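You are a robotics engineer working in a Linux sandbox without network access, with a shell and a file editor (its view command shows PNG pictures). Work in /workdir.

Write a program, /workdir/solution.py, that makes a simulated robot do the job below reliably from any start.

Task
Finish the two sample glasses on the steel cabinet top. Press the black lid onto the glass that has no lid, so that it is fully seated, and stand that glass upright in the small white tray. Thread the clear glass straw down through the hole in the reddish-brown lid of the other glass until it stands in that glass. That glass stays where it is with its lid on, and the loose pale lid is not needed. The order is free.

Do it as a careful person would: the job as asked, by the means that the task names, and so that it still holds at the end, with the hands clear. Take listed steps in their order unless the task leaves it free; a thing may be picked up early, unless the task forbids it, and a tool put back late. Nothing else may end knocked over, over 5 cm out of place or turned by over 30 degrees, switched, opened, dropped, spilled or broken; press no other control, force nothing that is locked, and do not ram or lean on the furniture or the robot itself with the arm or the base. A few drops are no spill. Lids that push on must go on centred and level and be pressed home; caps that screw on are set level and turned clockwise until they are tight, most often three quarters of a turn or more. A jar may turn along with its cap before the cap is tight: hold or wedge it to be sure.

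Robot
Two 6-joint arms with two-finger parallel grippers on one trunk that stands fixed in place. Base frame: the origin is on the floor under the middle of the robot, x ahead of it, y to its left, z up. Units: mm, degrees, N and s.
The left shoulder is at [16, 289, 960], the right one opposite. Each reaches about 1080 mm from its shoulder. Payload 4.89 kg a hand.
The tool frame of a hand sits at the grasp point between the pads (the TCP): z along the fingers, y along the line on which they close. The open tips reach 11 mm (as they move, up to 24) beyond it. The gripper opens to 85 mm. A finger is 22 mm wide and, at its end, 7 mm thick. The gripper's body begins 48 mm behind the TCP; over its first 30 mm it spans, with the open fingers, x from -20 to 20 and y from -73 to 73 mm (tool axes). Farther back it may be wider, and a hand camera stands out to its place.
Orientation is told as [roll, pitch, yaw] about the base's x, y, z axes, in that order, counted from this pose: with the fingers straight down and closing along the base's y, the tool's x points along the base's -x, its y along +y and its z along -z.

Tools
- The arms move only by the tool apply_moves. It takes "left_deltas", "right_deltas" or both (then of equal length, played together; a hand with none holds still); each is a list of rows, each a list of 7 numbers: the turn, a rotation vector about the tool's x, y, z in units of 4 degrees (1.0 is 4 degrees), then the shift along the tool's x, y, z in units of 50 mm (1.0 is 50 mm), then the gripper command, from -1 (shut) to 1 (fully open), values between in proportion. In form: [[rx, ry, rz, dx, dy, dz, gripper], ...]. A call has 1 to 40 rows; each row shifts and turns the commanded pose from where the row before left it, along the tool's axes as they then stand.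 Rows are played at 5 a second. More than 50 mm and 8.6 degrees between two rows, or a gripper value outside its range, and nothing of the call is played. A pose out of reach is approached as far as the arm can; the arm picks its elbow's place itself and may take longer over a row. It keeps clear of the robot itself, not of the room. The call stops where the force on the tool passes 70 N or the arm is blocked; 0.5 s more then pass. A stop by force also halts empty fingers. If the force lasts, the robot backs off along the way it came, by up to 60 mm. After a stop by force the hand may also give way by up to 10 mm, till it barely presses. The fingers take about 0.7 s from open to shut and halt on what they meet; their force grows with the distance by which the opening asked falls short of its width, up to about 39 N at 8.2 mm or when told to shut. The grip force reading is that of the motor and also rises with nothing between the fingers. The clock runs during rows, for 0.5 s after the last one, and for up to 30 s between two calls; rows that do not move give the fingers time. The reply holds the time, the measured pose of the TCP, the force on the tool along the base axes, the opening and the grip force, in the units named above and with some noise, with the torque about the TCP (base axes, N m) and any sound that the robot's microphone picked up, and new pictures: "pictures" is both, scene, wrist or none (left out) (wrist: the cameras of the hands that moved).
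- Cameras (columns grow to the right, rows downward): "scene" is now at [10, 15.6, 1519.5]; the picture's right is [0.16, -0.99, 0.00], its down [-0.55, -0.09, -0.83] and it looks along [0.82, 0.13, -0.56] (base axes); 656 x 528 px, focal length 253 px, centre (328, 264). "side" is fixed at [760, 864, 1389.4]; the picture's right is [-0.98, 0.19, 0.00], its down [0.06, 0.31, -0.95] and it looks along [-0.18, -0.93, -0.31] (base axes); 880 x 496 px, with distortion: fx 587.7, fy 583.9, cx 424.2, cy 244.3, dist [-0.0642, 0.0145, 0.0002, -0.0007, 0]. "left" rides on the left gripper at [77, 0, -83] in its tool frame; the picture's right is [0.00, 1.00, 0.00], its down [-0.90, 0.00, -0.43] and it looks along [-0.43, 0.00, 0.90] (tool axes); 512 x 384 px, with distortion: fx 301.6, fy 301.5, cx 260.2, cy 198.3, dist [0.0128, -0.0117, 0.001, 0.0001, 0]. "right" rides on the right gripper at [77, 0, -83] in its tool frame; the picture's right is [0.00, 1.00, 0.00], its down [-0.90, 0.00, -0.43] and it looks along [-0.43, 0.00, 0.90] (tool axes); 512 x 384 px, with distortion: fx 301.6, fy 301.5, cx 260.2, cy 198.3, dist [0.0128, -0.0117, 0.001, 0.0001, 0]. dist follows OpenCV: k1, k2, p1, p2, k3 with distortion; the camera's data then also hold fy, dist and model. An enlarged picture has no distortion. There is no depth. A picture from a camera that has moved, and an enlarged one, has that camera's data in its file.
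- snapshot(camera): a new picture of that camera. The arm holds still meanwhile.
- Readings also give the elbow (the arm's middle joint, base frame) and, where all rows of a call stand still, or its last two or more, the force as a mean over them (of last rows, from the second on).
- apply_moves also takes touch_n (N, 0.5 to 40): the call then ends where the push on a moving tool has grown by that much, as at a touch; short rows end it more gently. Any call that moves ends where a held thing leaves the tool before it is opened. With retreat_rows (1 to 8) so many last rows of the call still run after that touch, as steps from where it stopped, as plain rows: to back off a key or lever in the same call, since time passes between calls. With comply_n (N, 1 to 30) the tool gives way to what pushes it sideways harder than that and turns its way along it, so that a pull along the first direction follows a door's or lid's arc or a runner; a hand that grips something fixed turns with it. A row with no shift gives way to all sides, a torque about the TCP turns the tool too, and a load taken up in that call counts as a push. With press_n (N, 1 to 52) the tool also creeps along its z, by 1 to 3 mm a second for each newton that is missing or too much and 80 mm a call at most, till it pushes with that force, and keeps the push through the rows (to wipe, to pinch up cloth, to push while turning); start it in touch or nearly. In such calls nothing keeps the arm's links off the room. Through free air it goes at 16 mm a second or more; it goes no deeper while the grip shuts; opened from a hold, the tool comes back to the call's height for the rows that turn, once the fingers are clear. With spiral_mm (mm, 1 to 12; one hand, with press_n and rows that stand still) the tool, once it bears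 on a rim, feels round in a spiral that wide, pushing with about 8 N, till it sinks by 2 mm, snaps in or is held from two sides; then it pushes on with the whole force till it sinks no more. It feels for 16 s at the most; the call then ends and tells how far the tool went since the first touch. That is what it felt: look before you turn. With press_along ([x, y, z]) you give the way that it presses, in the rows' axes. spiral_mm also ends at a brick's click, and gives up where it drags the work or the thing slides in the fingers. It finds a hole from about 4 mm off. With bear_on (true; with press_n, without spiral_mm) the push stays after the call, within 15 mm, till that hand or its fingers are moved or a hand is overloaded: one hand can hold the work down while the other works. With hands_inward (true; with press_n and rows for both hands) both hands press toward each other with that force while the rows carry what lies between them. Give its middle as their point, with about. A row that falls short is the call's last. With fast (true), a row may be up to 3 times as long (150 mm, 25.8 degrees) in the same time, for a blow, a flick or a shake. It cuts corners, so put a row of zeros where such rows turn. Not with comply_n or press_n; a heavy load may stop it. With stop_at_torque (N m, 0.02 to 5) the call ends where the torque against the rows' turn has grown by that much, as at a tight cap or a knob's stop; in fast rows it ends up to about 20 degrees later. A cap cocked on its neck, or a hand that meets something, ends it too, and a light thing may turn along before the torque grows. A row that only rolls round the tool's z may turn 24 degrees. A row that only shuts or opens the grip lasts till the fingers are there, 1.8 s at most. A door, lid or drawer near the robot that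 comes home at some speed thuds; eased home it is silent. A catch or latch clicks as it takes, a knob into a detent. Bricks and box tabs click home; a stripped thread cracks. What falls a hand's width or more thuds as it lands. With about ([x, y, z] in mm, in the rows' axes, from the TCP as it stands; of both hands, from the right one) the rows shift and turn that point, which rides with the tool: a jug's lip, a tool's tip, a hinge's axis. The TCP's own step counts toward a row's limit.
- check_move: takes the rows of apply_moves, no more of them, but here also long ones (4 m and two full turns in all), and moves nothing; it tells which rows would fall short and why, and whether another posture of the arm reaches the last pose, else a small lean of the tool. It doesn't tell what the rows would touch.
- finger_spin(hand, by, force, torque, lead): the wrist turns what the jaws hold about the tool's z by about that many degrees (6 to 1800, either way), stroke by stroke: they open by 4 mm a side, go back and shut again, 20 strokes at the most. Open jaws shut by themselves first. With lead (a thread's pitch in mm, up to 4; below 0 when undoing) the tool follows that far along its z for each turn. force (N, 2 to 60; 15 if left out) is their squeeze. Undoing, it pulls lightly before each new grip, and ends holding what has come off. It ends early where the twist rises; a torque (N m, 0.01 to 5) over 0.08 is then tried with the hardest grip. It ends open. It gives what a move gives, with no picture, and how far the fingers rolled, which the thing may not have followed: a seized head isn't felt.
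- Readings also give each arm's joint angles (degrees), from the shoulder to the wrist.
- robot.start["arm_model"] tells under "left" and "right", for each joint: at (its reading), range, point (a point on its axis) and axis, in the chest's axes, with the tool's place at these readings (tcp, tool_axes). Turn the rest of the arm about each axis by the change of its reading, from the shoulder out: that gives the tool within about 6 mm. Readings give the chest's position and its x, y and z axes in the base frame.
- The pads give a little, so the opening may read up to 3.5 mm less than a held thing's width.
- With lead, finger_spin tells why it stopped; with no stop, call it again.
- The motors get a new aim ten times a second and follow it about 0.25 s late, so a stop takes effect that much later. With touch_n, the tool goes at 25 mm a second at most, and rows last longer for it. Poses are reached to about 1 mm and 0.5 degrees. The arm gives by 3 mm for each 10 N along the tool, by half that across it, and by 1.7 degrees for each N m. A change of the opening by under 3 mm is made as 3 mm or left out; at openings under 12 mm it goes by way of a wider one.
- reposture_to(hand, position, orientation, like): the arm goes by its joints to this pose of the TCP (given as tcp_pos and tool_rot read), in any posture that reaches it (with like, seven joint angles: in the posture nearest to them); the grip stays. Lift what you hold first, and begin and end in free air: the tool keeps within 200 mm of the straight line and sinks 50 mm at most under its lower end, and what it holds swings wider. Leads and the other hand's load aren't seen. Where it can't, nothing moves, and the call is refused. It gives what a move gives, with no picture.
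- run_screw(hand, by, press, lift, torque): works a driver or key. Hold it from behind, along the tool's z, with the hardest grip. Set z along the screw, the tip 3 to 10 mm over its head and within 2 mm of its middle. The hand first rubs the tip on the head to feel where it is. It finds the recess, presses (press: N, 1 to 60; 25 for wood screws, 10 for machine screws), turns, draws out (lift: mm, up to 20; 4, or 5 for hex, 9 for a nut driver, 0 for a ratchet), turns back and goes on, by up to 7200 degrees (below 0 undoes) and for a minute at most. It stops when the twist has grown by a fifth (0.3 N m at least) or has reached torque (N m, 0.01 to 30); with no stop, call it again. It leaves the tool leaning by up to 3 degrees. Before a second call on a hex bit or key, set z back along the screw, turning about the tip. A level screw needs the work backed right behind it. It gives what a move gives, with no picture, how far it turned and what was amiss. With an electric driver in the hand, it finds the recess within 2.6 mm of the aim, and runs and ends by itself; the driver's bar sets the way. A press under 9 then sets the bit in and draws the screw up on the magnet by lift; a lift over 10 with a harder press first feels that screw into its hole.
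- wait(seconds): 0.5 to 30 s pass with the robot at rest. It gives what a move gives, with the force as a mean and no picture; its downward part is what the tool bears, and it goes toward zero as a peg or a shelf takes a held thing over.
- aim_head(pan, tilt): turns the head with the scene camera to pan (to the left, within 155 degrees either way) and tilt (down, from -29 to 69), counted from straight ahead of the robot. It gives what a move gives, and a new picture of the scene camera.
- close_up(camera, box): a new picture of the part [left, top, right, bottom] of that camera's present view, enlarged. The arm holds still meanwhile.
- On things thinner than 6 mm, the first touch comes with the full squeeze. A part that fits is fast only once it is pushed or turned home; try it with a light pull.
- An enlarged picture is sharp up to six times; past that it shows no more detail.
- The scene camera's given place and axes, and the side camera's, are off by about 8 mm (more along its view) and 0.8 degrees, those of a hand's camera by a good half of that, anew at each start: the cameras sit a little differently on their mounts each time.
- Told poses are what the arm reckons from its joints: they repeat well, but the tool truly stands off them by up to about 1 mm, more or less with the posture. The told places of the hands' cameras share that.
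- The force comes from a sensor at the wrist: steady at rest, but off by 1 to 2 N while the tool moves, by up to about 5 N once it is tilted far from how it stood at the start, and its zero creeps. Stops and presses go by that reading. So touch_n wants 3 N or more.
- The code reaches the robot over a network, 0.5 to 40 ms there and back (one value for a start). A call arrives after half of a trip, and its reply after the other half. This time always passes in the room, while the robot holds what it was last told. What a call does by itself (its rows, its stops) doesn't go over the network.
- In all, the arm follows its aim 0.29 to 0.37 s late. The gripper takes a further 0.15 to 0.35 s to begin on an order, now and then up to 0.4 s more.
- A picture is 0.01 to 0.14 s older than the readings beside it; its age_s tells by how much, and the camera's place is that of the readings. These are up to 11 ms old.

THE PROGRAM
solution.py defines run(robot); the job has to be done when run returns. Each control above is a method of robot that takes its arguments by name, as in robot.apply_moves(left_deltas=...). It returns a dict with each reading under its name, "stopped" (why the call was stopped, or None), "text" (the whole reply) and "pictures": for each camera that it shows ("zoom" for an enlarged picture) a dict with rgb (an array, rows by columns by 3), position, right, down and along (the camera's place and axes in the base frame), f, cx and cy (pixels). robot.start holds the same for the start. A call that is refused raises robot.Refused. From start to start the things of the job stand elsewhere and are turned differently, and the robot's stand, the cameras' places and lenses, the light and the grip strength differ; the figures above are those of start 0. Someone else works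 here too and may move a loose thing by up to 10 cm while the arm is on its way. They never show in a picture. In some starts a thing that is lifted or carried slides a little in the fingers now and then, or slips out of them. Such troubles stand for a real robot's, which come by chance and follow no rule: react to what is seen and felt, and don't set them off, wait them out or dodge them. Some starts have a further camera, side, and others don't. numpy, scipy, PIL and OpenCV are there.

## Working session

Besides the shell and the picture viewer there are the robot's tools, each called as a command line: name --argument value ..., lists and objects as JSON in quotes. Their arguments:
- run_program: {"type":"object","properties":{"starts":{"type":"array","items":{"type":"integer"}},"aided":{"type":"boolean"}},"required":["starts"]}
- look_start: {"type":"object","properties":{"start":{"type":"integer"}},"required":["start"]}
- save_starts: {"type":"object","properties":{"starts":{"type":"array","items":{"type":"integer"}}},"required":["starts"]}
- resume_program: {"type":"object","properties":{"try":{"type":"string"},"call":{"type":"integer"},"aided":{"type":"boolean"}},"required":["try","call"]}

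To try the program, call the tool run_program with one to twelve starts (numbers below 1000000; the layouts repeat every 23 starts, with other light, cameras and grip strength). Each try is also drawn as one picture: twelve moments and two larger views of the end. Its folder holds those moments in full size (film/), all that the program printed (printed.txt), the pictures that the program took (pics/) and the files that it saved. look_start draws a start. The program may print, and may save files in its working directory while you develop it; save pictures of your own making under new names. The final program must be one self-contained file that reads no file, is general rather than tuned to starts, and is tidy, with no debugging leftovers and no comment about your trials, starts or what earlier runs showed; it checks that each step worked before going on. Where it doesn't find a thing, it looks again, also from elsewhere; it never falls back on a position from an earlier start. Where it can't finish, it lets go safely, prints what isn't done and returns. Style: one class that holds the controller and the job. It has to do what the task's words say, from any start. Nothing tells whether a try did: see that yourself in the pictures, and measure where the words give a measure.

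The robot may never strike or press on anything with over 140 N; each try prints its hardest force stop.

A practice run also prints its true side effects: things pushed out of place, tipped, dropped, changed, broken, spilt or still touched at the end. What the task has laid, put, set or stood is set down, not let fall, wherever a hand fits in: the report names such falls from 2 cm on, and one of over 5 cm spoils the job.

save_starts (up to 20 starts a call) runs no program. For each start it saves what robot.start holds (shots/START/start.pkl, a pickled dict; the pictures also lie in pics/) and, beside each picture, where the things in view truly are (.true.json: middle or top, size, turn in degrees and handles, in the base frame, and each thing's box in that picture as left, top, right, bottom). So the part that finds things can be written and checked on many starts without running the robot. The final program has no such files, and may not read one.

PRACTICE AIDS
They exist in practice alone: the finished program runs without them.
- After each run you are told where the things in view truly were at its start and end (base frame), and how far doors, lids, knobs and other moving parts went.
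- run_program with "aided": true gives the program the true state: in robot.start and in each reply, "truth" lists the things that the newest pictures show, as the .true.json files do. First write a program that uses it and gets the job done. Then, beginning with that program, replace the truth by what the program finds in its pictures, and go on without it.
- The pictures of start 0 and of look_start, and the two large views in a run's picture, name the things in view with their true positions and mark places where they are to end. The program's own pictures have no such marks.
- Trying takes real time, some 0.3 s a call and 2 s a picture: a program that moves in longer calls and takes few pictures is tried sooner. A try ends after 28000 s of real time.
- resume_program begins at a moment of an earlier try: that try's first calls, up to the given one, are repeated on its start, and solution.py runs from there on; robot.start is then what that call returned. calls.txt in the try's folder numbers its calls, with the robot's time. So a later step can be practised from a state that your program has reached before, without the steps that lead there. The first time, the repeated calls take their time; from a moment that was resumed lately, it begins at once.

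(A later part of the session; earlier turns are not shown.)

```bash
cd /workdir; d=$(ls -d runs/*|tail -1); cat $d/printed.txt | cut -c1-300 | head -14
```

```text
start [-0.2  -0.43 -3.2 ] rel -3.2 [0.2, 0.0, 0.1] [0.1, 1.0, -2.0] [-0.02, 0.01, 0.01] [] [] 985.0 ([600.0, 50.0, 1063.0], 0, 148.0)
tilt [ 0.06 -0.79 -2.59] rel -2.6 [1.9, 0.1, 0.1] [-0.6, 2.6, 0.4] [0.04, -0.05, 0.0] [] [] 985.0 ([600.0, 50.0, 1064.0], 2, 148.0)
up 0.4 [-0.14 -1.13 -0.89] rel -2.1 [1.8, 0.1, 0.1] [-0.5, 2.3, -5.8] [0.05, -0.03, -0.02] [] [] 986.0 ([600.0, 49.0, 1065.0], 2, 148.0)
up 0.8 [-0.14 -0.83 -0.49] rel -1.7 [1.8, 0.1, 0.1] [-0.4, 1.5, -5.8] [0.03, -0.02, -0.01] [] [] 986.0 ([600.0, 50.0, 1066.0], 2, 148.0)
up 1.2 [ 0.06 -0.83 -0.29] rel -1.3 [1.8, 0.1, 0.1] [-0.7, 1.6, -5.1] [0.02, -0.06, -0.02] [] [] 986.0 ([600.0, 50.0, 1066.0], 2, 148.0)
   down [ 0.34 -0.47 -1.89] rel -2.0 [1.7, -0.1, 0.1] [-1.9, 1.3, 4.9] [0.05, -0.06, -0.02] [] [] 985.0 ([601.0, 50.0, 1064.0], 2, 148.0)
   down [-0.13 -0.47 -3.79] rel -3.9 [1.7, -0.2, 0.1] [-2.2, 1.6, 5.4] [0.03, -0.04, 0.0] [] [] 985.0 ([601.0, 50.0, 1063.0], 2, 148.0)
up 0.4 [-0.14 -0.53 -1.79] rel -3.1 [1.8, 0.1, 0.1] [-0.9, 0.6, -5.8] [0.05, -0.03, -0.03] [] [] 986.0 ([600.0, 50.0, 1065.0], 2, 148.0)
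up 0.8 [-0.24 -0.43 -1.19] rel -2.7 [1.8, 0.1, 0.1] [-0.8, 1.3, -6.9] [-0.04, -0.04, -0.02] [] [] 987.0 ([600.0, 50.0, 1065.0], 2, 148.0)
up 1.2 [-0.24 -0.43 -0.99] rel -2.2 [1.8, 0.1, 0.1] [-0.6, 1.5, -6.6] [-0.05, -0.02, -0.02] [] [] 986.0 ([600.0, 50.0, 1066.0], 2, 148.0)
up 1.6 [-0.04 -0.63  0.21] rel -1.1 [1.8, 0.1, 0.1] [-0.9, 1.7, -6.4] [-0.05, -0.08, -0.03] [] [] 986.0 ([600.0, 50.0, 1066.0], 2, 148.0)
up 2.0 [ 0.06 -0.63  0.11] rel -0.9 [1.8, 0.1, 0.1] [-0.9, 1.8, -5.9] [-0.05, -0.07, -0.02] [] [] 986.0 ([600.0, 50.0, 1066.0], 2, 148.0)
up 2.4 [ 0.06 -0.43  0.51] rel -0.5 [1.8, 0.1, 0.1] [-0.8, 1.3, -6.0] [-0.06, -0.07, -0.02] [] [] 986.0 ([600.0, 50.0, 1067.0], 2, 148.0)
   down [ 0.07 -0.27  0.11] rel 0.0 [1.7, -0.2, 0.1] [-1.9, 1.1, 8.9] [0.09, 0.02, -0.04] [] [] 985.0 ([600.0, 50.0, 1067.0], 2, 148.0)
```

```bash
cd /workdir; cat start0/pics/000_scene.json | head -c 1500; echo; ls start0 start0/pics; python - <<'EOF'
import pickle
d=pickle.load(open('shots/8/start.pkl','rb'))
print(d.keys()); print(d['text'][:3000])
EOF
```

```text
{"position": [10.0, 15.6, 1519.5], "right": [0.1599, -0.9871, 0.0], "down": [-0.5523, -0.0894, -0.8288], "along": [0.8182, 0.1325, -0.5595], "f": 253.2, "cx": 328.0, "cy": 264.0, "age_s": 0.047}
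start0:
pics

start0/pics:
000_left.json
000_left.png
000_right.json
000_right.png
000_scene.json
000_scene.png
000_side.json
000_side.png
dict_keys(['stopped', 'text', 'clock', 'left_tcp_pos', 'left_tool_rot', 'left_wrist_force', 'left_wrist_torque', 'left_grip_width', 'left_grip_force', 'left_joint angles', 'left_elbow', 'right_tcp_pos', 'right_tool_rot', 'right_wrist_force', 'right_wrist_torque', 'right_grip_width', 'right_grip_force', 'right_joint angles', 'right_elbow', 'chest position', 'chest axes', 'head pan, tilt', 'pictures', 'arm_model'])
clock: 0.0
left_tcp_pos: [350.2, 167.3, 1334.7]
left_tool_rot: [0.0, 0.0, 0.1]
left_wrist_force: [0.0, 0.0, 0.0]
left_wrist_torque: [0.0, 0.0, 0.0]
left_grip_width: 85.1
left_grip_force: 0.0
left_joint angles: [20.7, -10.4, 0.0, 70.0, 59.6, 90.0, 20.7]
left_elbow: [-13.8, 440.8, 1377.9]
right_tcp_pos: [448.4, -154.4, 1249.9]
right_tool_rot: [0.0, 0.0, 0.0]
right_wrist_force: [0.0, 0.0, 0.0]
right_wrist_torque: [0.0, 0.0, 0.0]
right_grip_width: 85.1
right_grip_force: 0.0
right_joint angles: [17.8, -3.5, 0.0, 77.5, 74.0, 90.0, 17.8]
right_elbow: [33.0, -421.0, 1384.1]
chest position: [0.1, 0.1, 960.0]
chest axes: [[1.0, 0.0004, 0.0], [-0.0004, 1.0, 0.0], [0.0, 0.0, 1.0]]
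head pan, tilt: [3.3, 50.2]
```

View /workdir/start0/pics/000_side.png

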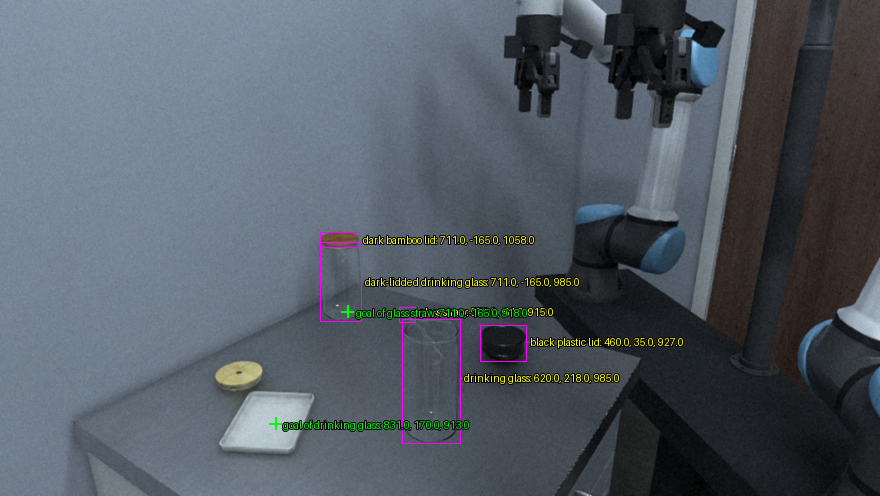

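```bash
cd /workdir; for r in 013 014 015 016 017 020 021 022 024 026 028 029 030; do d=$(ls -d runs/${r}_*|head -1); echo == $d; tail -7 $d/printed.txt | cut -c1-230; done
```

```text
== runs/013_start0
zoom side [351.9  273.95 523.91 370.9 ] (497, 880, 3) 2975.8 374.2 -146.4 0.8
left path [ 624.7  219.4 1061.8] err [-0.3  0.9 -0.2] 0.1 F [0.3, 0.5, 0.1] [-0.05, 0.02, 0.02] w 77.2 stop  t 28.5
   TRUE drinking glass [620.0, 219.0, 985.0] tilt 0 yaw 93.0 [911.0, 1059.0]
   TRUE black plastic lid [618.0, 219.0, 1078.0] tilt 13 yaw -46.0 [1050.0, 1106.0]
left path [ 619.3  218.7 1060.7] err [-0.7  0.2 -1.3] 0.1 F [0.3, 0.0, 0.1] [0.04, -0.01, 0.02] w 77.2 stop  t 30.1
   TRUE drinking glass [616.0, 218.0, 985.0] tilt 0 yaw 93.0 [911.0, 1060.0]
   TRUE black plastic lid [612.0, 218.0, 1077.0] tilt 13 yaw -46.0 [1049.0, 1106.0]
== runs/014_start0
left path [ 627.4  219.2 1060.5] err [ 0.4  0.2 16.5] 0.82 F [-0.5, 3.8, 33.7] [-0.12, 0.09, 0.05] w 74.8 stop  t 52.2
   TRUE drinking glass [621.0, 218.0, 985.0] tilt 0 yaw 145.0 [911.0, 1059.0]
   TRUE black plastic lid [626.0, 219.0, 1075.0] tilt 0 yaw -45.0 [1058.0, 1092.0]
zoom side [351.9  273.95 523.91 370.9 ] (497, 880, 3) 2975.8 374.2 -146.4 0.8
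left path [ 627.   219.4 1066.4] err [0.  0.4 0.4] 0.22 F [0.1, 0.1, 0.4] [0.01, 0.02, 0.01] w 74.8 stop  t 54.4
   TRUE drinking glass [621.0, 218.0, 985.0] tilt 0 yaw 145.0 [911.0, 1059.0]
   TRUE black plastic lid [625.0, 219.0, 1081.0] tilt 0 yaw -45.0 [1065.0, 1098.0]
== runs/015_start0
   TRUE drinking glass [621.0, 218.0, 985.0] tilt 0 yaw 145.0 [911.0, 1059.0]
   TRUE black plastic lid [621.0, 218.0, 1075.0] tilt 3 yaw -52.0 [1056.0, 1093.0]
[]
zoom side [351.9  273.95 523.91 370.9 ] (497, 880, 3) 2975.8 374.2 -146.4 0.7
left path [ 622.1  218.6 1070.1] err [-0.5  0.2  0.1] 0.2 F [0.3, 0.8, -0.8] [-0.09, 0.04, 0.0] w 76.0 stop  t 65.7
   TRUE drinking glass [620.0, 218.0, 985.0] tilt 0 yaw 145.0 [911.0, 1059.0]
   TRUE black plastic lid [621.0, 218.0, 1086.0] tilt 3 yaw -52.0 [1068.0, 1105.0]
== runs/016_start0
3 6 -6 plug [ 6.   -0.12 -0.6 ] [-0.9, 3.0, -0.1] [-0.7, 1.3, 14.2] [-0.57, 0.19, 0.02] {'drink': ([626.0, 219.0, 985.0], 0, 91.0), 'black': ([627.0, 219.0, 1075.0], 4, -45.0)}
2 6 -7 plug [ 6.22 -0.27 -0.53] [-0.8, 2.1, -0.1] [-0.6, 0.6, 13.7] [-0.48, 0.2, 0.01] {'drink': ([626.0, 219.0, 985.0], 0, 91.0), 'black': ([627.0, 219.0, 1075.0], 3, -45.0)}
1 6 -8 plug [ 6.13 -0.38 -0.47] [-0.6, 1.0, -0.1] [0.0, 0.6, 15.4] [-0.41, 0.25, 0.01] {'drink': ([626.0, 219.0, 985.0], 1, 91.0), 'black': ([626.0, 218.0, 1075.0], 2, -45.0)}
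0 6 -9 plug [ 6.4  -0.23 -0.69] [-0.5, 0.2, -0.1] [-1.7, 0.7, 17.7] [-0.46, 0.11, 0.01] {'drink': ([626.0, 219.0, 985.0], 0, 91.0), 'black': ([627.0, 219.0, 1075.0], 2, -45.0)}
-1 6 -10 plug [ 7.26 -0.17 -1.2 ] [-0.8, -1.2, -0.1] [-0.9, 0.8, 19.7] [-0.34, 0.18, 0.01] {'drink': ([626.0, 219.0, 985.0], 0, 91.0), 'black': ([627.0, 219.0, 1075.0], 3, -45.0)}
-3 6 -11 plug [ 7.24 -0.28 -1.5 ] [-0.6, -3.3, -0.1] [-1.1, 1.3, 18.9] [-0.52, 0.06, 0.0] {'drink': ([626.0, 219.0, 985.0], 0, 91.0), 'black': ([626.0, 219.0, 1075.0], 3, -45.0)}
zoom side [351.9  273.95 523.91 370.9 ] (497, 880, 3) 2975.8 374.2 -146.4 0.8
== runs/017_start0
20 56.0 30.9 [7.6, -3.0, -5.7] [-0.58, 0.02, 0.19] 74.8
24 52.8 37.2 [-1.5, -6.1, 6.6] [-0.35, 0.13, 0.05] 74.8
28 0.0 31.6 [-0.2, -4.2, 2.6] [-0.51, -0.09, 0.13] 74.8
32 0.0 30.8 [-0.3, -3.7, 2.2] [-0.51, -0.05, 0.09] 74.8
36 0.0 27.8 [-0.4, -4.1, 2.4] [-0.53, -0.05, 0.09] 74.8
40 0.0 29.8 [-0.1, -4.2, 2.4] [-0.5, -0.05, 0.11] 74.8
44 0.0 27.3 [-0.4, -3.8, 2.7] [-0.5, -0.1, 0.0] 74.8
== runs/020_start8
-2 [600.2, 49.9, 1076.0] [-0.1, -0.3, 0.2] [-1.5, 2.7, 14.3] [-0.02, -0.14, 0.03] [597.0, 46.7, 1022.2] [1.2, -2.4, 1.6] [] [] [('dark-li', [600.0, 50.0, 985.0], 0), ('dark ba', [601.0, 50.0, 1066.0], 6)]
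-4 [600.0, 50.1, 1073.6] [0.0, -0.3, 0.2] [0.1, 4.5, 11.9] [-0.13, -0.06, 0.03] [596.9, 46.4, 1022.2] [1.0, -3.5, 2.2] [] [] [('dark-li', [600.0, 50.0, 985.0], 0), ('dark ba', [600.0, 50.0, 1065.0], 9)]
-6 [600.2, 50.2, 1071.5] [0.0, -0.4, 0.2] [1.1, 3.7, 12.1] [-0.09, 0.03, -0.01] [596.9, 46.4, 1022.2] [0.9, -3.0, 1.9] [] [] [('dark-li', [600.0, 50.0, 985.0], 0), ('dark ba', [600.0, 49.0, 1065.0], 12)]
-8 [600.3, 50.2, 1071.3] [0.3, -0.4, 0.1] [-1.2, 3.6, 15.4] [0.08, 0.01, -0.03] [597.0, 46.5, 1022.2] [2.0, -2.6, 0.0] [] [] [('dark-li', [600.0, 50.0, 985.0], 0), ('dark ba', [600.0, 49.0, 1065.0], 12)]
-10 [600.2, 50.2, 1070.0] [0.3, -0.5, 0.2] [0.9, 2.3, 17.3] [0.19, -0.01, 0.04] [596.9, 46.4, 1022.2] [1.7, -3.5, 0.9] [] [] [('dark-li', [600.0, 50.0, 985.0], 0), ('dark ba', [600.0, 49.0, 1065.0], 12)]
-12 [600.2, 49.8, 1068.8] [0.3, -0.5, 0.2] [1.8, 2.4, 17.3] [0.2, 0.12, 0.07] [596.6, 46.2, 1021.9] [0.7, -3.9, 2.2] [] [] [('dark-li', [600.0, 50.0, 985.0], 0), ('dark ba', [600.0, 49.0, 1065.0], 12)]
zoom side [349.85 250.19 469.1  317.41] (497, 880, 3) 4020.7 551.4 -40.9 0.8
== runs/021_start8
-13 [599.7, 49.6, 1089.7] [0.4, 0.4, 13.3] [] [] [('dark-li', [601.0, 55.0, 985.0], 0), ('dark ba', [601.0, 55.0, 1059.0], 0)]
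-14 [599.7, 49.6, 1089.6] [0.3, 0.4, 15.5] [] [] [('dark-li', [601.0, 55.0, 985.0], 0), ('dark ba', [601.0, 55.0, 1059.0], 0)]
-15 [599.7, 49.6, 1089.6] [0.0, 0.6, 17.4] [] [] [('dark-li', [601.0, 55.0, 985.0], 0), ('dark ba', [601.0, 55.0, 1059.0], 0)]
-16 [599.9, 50.0, 1090.1] [-0.4, 2.4, 20.4] [] [] [('dark-li', [601.0, 54.0, 985.0], 0), ('dark ba', [601.0, 53.0, 1059.0], 0)]
-17 [599.9, 49.7, 1088.7] [0.0, 0.4, 20.2] ['heard: snap'] [] [('dark-li', [601.0, 54.0, 985.0], 0), ('dark ba', [601.0, 54.0, 1058.0], 0)]
-18 [599.9, 49.7, 1088.7] [0.0, 0.3, 20.0] [] [] [('dark-li', [601.0, 54.0, 985.0], 0), ('dark ba', [601.0, 54.0, 1058.0], 0)]
-19 [599.9, 49.7, 1088.7] [0.0, 0.5, 22.4] [] [] [('dark-li', [601.0, 54.0, 985.0], 0), ('dark ba', [601.0, 54.0, 1058.0], 0)]
== runs/022_start8
0.8 1.5 [600.5, 50.4, 1080.3] [0.3, -0.3, 0.1] [-0.6, -1.2, 8.0] [0.25, -0.01, 0.01] [597.1, 46.8, 1022.3] [] [] [('dark-li', [601.0, 50.0, 985.0], 0), ('dark ba', [601.0, 50.0, 1066.0], 0)]
-0.4 1.0 [599.8, 50.2, 1080.2] [-0.1, -0.1, 0.1] [-0.7, -0.3, 6.8] [-0.07, -0.14, 0.02] [596.9, 46.8, 1022.3] [] [] [('dark-li', [600.0, 50.0, 985.0], 0), ('dark ba', [600.0, 50.0, 1066.0], 1)]
-0.4 1.5 [599.8, 50.3, 1080.0] [-0.2, -0.1, 0.1] [0.3, 0.1, 7.3] [-0.05, 0.03, -0.02] [597.0, 46.8, 1022.3] [] [] [('dark-li', [601.0, 50.0, 985.0], 0), ('dark ba', [600.0, 50.0, 1066.0], 1)]
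-0.8 1.0 [598.9, 50.6, 1080.0] [0.0, -0.1, 0.1] [-0.7, 0.3, 8.3] [-0.08, 0.02, -0.04] [596.9, 46.7, 1022.3] [] [] [('dark-li', [600.0, 50.0, 985.0], 0), ('dark ba', [599.0, 50.0, 1067.0], 1)]
-0.8 1.5 [599.0, 50.1, 1080.1] [0.0, -0.1, 0.1] [-0.7, 0.5, 7.1] [-0.15, -0.01, -0.04] [596.9, 46.7, 1022.3] [] [] [('dark-li', [600.0, 50.0, 985.0], 0), ('dark ba', [599.0, 50.0, 1067.0], 1)]
left still {'press_n': 15, 'spiral_mm': 3} [597.2, 48.5, 1080.3] [-0.4, -0.6, 1.2] F [0.2, -0.6, -0.7] [0.07, -0.07, 0.01] w 69.6 31.0 stop stopped in row 3 (left hand): it sank and bears again, or is held from two sides; the comm
[('dark-li', [598.0, 51.0, 986.0], 1), ('dark ba', [598.0, 49.0, 1067.0], 2)]
== runs/024_start8
0 1.2 1082.5 [599.9, 50.3, 1082.3] [0.2, 0.0, 0.1] [-0.3, -0.1, -1.3] [0.01, -0.06, -0.02] [597.0, 47.0, 1021.9] [] [('dark-li', [601.0, 50.0, 985.0], 0), ('dark ba', [600.0, 50.0, 1069.0], 0)]
0 1.2 1079 [599.9, 50.2, 1080.4] [0.1, 0.0, 0.1] [-0.3, -0.4, 2.0] [0.1, 0.04, 0.0] [597.0, 47.0, 1021.9] [] [('dark-li', [601.0, 50.0, 985.0], 0), ('dark ba', [600.0, 50.0, 1067.0], 0)]
0 1.2 1082.5 [599.9, 50.5, 1082.8] [0.2, 0.0, 0.1] [0.0, -0.8, -0.9] [0.12, 0.0, -0.01] [597.0, 47.0, 1021.9] [] [('dark-li', [601.0, 50.0, 985.0], 0), ('dark ba', [600.0, 50.0, 1069.0], 0)]
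0 1.2 1083 [599.9, 50.5, 1082.8] [0.2, 0.0, 0.1] [0.0, -0.8, -0.9] [0.11, 0.0, 0.0] [597.0, 47.0, 1021.9] [] [('dark-li', [601.0, 50.0, 985.0], 0), ('dark ba', [600.0, 50.0, 1069.0], 0)]
0 1.2 1079 [599.8, 50.1, 1080.3] [0.1, 0.0, 0.1] [-0.7, 0.1, 2.2] [0.0, -0.02, -0.01] [597.0, 47.0, 1021.9] [] [('dark-li', [601.0, 50.0, 985.0], 0), ('dark ba', [600.0, 50.0, 1067.0], 0)]
0 1.2 1077 [599.7, 50.1, 1080.2] [0.0, 0.0, 0.1] [-0.2, 0.1, 6.4] [0.01, 0.01, 0.05] [596.9, 46.9, 1021.9] [] [('dark-li', [600.0, 50.0, 985.0], 0), ('dark ba', [600.0, 50.0, 1066.0], 0)]
0 1.2 1075 [599.8, 50.0, 1080.1] [-0.2, -0.1, 0.1] [-0.3, 0.3, 10.8] [-0.03, 0.04, 0.0] [596.9, 46.9, 1022.0] [] [('dark-li', [600.0, 50.0, 985.0], 0), ('dark ba', [600.0, 50.0, 1066.0], 1)]
== runs/026_start54
1078.5 2 -4 [ 599.71   48.58 1057.92] [2.6, -0.3, 0.1] [0.0, 6.0, 3.9] [0.23, -0.01, -0.01] [596.5, 44.6, 1021.5] [] [([600.0, 49.0, 985.0], 0), ([600.0, 48.0, 1065.0], 3)]
1078.5 1 -4 [ 599.4    48.23 1057.31] [1.4, 0.0, 0.2] [1.2, 6.2, 1.7] [0.11, 0.03, 0.0] [596.3, 44.4, 1021.5] [] [([600.0, 49.0, 985.0], 0), ([600.0, 48.0, 1065.0], 1)]
1078.5 0 -4 [ 599.34   48.38 1056.9 ] [0.2, -0.1, 0.0] [1.3, 6.5, 0.3] [0.03, 0.04, 0.0] [596.4, 44.6, 1021.6] [] [([600.0, 49.0, 985.0], 0), ([600.0, 48.0, 1064.0], 0)]
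1078.5 -1 -4 [ 599.58   48.25 1056.6 ] [-0.4, -0.2, 0.1] [0.1, 6.1, 0.5] [0.14, 0.06, -0.01] [596.6, 44.5, 1021.6] [] [([600.0, 49.0, 985.0], 0), ([600.0, 48.0, 1064.0], 1)]
1076 0 -2 [ 599.77   49.48 1055.6 ] [0.2, -0.2, 0.2] [0.0, 2.9, 2.8] [0.02, 0.05, 0.0] [596.6, 45.4, 1021.5] [] [([600.0, 49.0, 985.0], 0), ([600.0, 49.0, 1063.0], 0)]
1074 0 -2 [ 599.67   49.38 1054.5 ] [0.2, -0.2, 0.2] [0.6, 3.5, 3.4] [0.02, 0.07, 0.0] [596.6, 45.3, 1021.5] [] [([600.0, 49.0, 985.0], 0), ([600.0, 49.0, 1062.0], 1)]
1072 0 -2 [ 599.87   49.28 1053.  ] [0.2, -0.2, 0.2] [-0.2, 3.2, 3.8] [0.07, 0.05, -0.01] [596.6, 45.3, 1021.5] [] [([600.0, 49.0, 985.0], 0), ([600.0, 49.0, 1060.0], 1)]
== runs/028_start8
-4 2 -4 [ 0.41 -2.11 -0.38] [2.4, -0.3, 0.1] [-1.6, 6.7, 6.6] [0.41, -0.11, -0.03] [597.5, 44.4, 1022.3] [] [([601.0, 48.0, 985.0], 0), ([601.0, 48.0, 1066.0], 2)]
-4 1 -4 [ 0.74 -2.08 -0.19] [1.4, -0.1, 0.2] [-1.7, 6.1, 6.6] [0.4, -0.15, -0.02] [597.6, 44.5, 1022.3] [] [([601.0, 48.0, 985.0], 0), ([601.0, 48.0, 1066.0], 1)]
-4 0 -4 [ 0.45 -2.15  0.  ] [0.4, -0.4, 0.2] [-0.9, 6.3, 5.7] [0.35, -0.19, 0.02] [597.4, 44.5, 1022.3] [] [([601.0, 48.0, 985.0], 0), ([601.0, 48.0, 1067.0], 0)]
-4 -1 -4 [ 0.27 -3.41 -0.1 ] [-1.1, -0.2, -0.2] [0.6, 2.1, 5.7] [-0.03, -0.03, 0.02] [596.9, 46.2, 1022.1] [] [([600.0, 50.0, 985.0], 0), ([601.0, 47.0, 1066.0], 1)]
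-5 0 -1 [ 0.51 -2.49 -0.1 ] [-0.5, -0.3, -0.2] [-0.2, -1.6, 6.8] [-0.06, -0.14, -0.06] [596.8, 47.1, 1022.0] [] [([600.0, 51.0, 985.0], 0), ([601.0, 48.0, 1067.0], 1)]
-7 0 -1 [ 0.65 -2.42 -0.1 ] [-0.6, -0.4, -0.2] [-1.1, -0.8, 10.7] [-0.1, -0.14, -0.06] [596.9, 47.1, 1022.0] [] [([600.0, 51.0, 985.0], 0), ([601.0, 48.0, 1066.0], 1)]
-9 0 -1 [ 0.69 -2.42 -0.2 ] [-0.6, -0.5, -0.2] [-1.7, -0.5, 15.8] [-0.12, 0.01, -0.04] [596.9, 47.1, 1022.1] [] [([600.0, 51.0, 985.0], 0), ([601.0, 48.0, 1066.0], 1)]
== runs/029_start8
-12 0 -1 [ 0.69 -2.43 -0.5 ] [-0.7, -0.4, 0.0] [-1.0, -1.2, 24.4] [-0.11, -0.07, 0.12] [] [([447.0, 127.0, 985.0], 0), ([447.0, 125.0, 1075.0], 1)]
-14 0 -1 [ 0.84 -2.33 -1.9 ] [-0.7, -0.5, 0.0] [-0.8, -0.7, 26.2] [-0.11, -0.08, 0.11] [] [([447.0, 127.0, 985.0], 0), ([447.0, 125.0, 1075.0], 1)]
-16 0 -1 [ 0.94 -2.43 -4.  ] [-0.7, -0.5, 0.0] [-1.0, -0.8, 26.6] [-0.05, -0.02, -0.12] [] [([447.0, 127.0, 985.0], 0), ([447.0, 125.0, 1075.0], 1)]
-18 0 -1 [ 1.04 -1.98 -6.3 ] [-0.6, -0.5, 0.0] [-0.9, -1.1, 24.0] [-0.02, 0.0, -0.02] [] [([447.0, 127.0, 985.0], 0), ([447.0, 125.0, 1075.0], 1)]
-20 0 -1 [ 1.04 -2.38 -8.  ] [-0.6, -0.5, 0.0] [-0.4, -1.4, 25.7] [0.01, 0.01, 0.1] [] [([447.0, 127.0, 985.0], 0), ([447.0, 125.0, 1075.0], 1)]
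-22 0 -1 [ 1.14 -2.48 -9.7 ] [-0.6, -0.5, 0.0] [-1.2, -1.0, 26.0] [0.02, -0.1, -0.02] [] [([447.0, 127.0, 985.0], 0), ([447.0, 125.0, 1075.0], 1)]
zoom side [450.5  239.61 589.13 317.75] (497, 880, 3) 3447.5 -162.3 34.3 0.9
== runs/030_start54
1078 6 -4 [-0.07 -2.54 -0.47] [6.3, -0.1, 0.1] [-1.1, 7.1, 4.7] [0.15, 0.08, 0.02] []
1078 4 -4 [-0.03 -2.51 -0.33] [4.5, -0.2, 0.2] [0.2, 6.4, 6.5] [0.24, -0.07, 0.02] []
1078 2 -4 [-0.07 -2.75 -0.07] [2.8, -0.1, 0.2] [1.2, 6.7, 7.3] [0.33, 0.03, 0.03] []
1078 1 -4 [-0.36 -2.7   0.11] [1.6, -0.1, 0.2] [-0.6, 7.1, 7.7] [0.29, -0.07, 0.01] []
1078 0 -4 [-0.43 -2.61  0.3 ] [0.5, -0.2, 0.1] [0.6, 6.6, 6.2] [0.27, -0.09, 0.04] []
1076 0 -2 [ 0.24 -1.69  0.2 ] [0.3, -0.1, 0.2] [1.0, 4.1, 9.8] [0.15, 0.11, 0.08] []
1078.5 10 -4 [-0.49 -1.93 -1.17] [10.1, 0.2, 0.2] [1.4, 7.0, 2.7] [0.11, 0.07, 0.02] []
```

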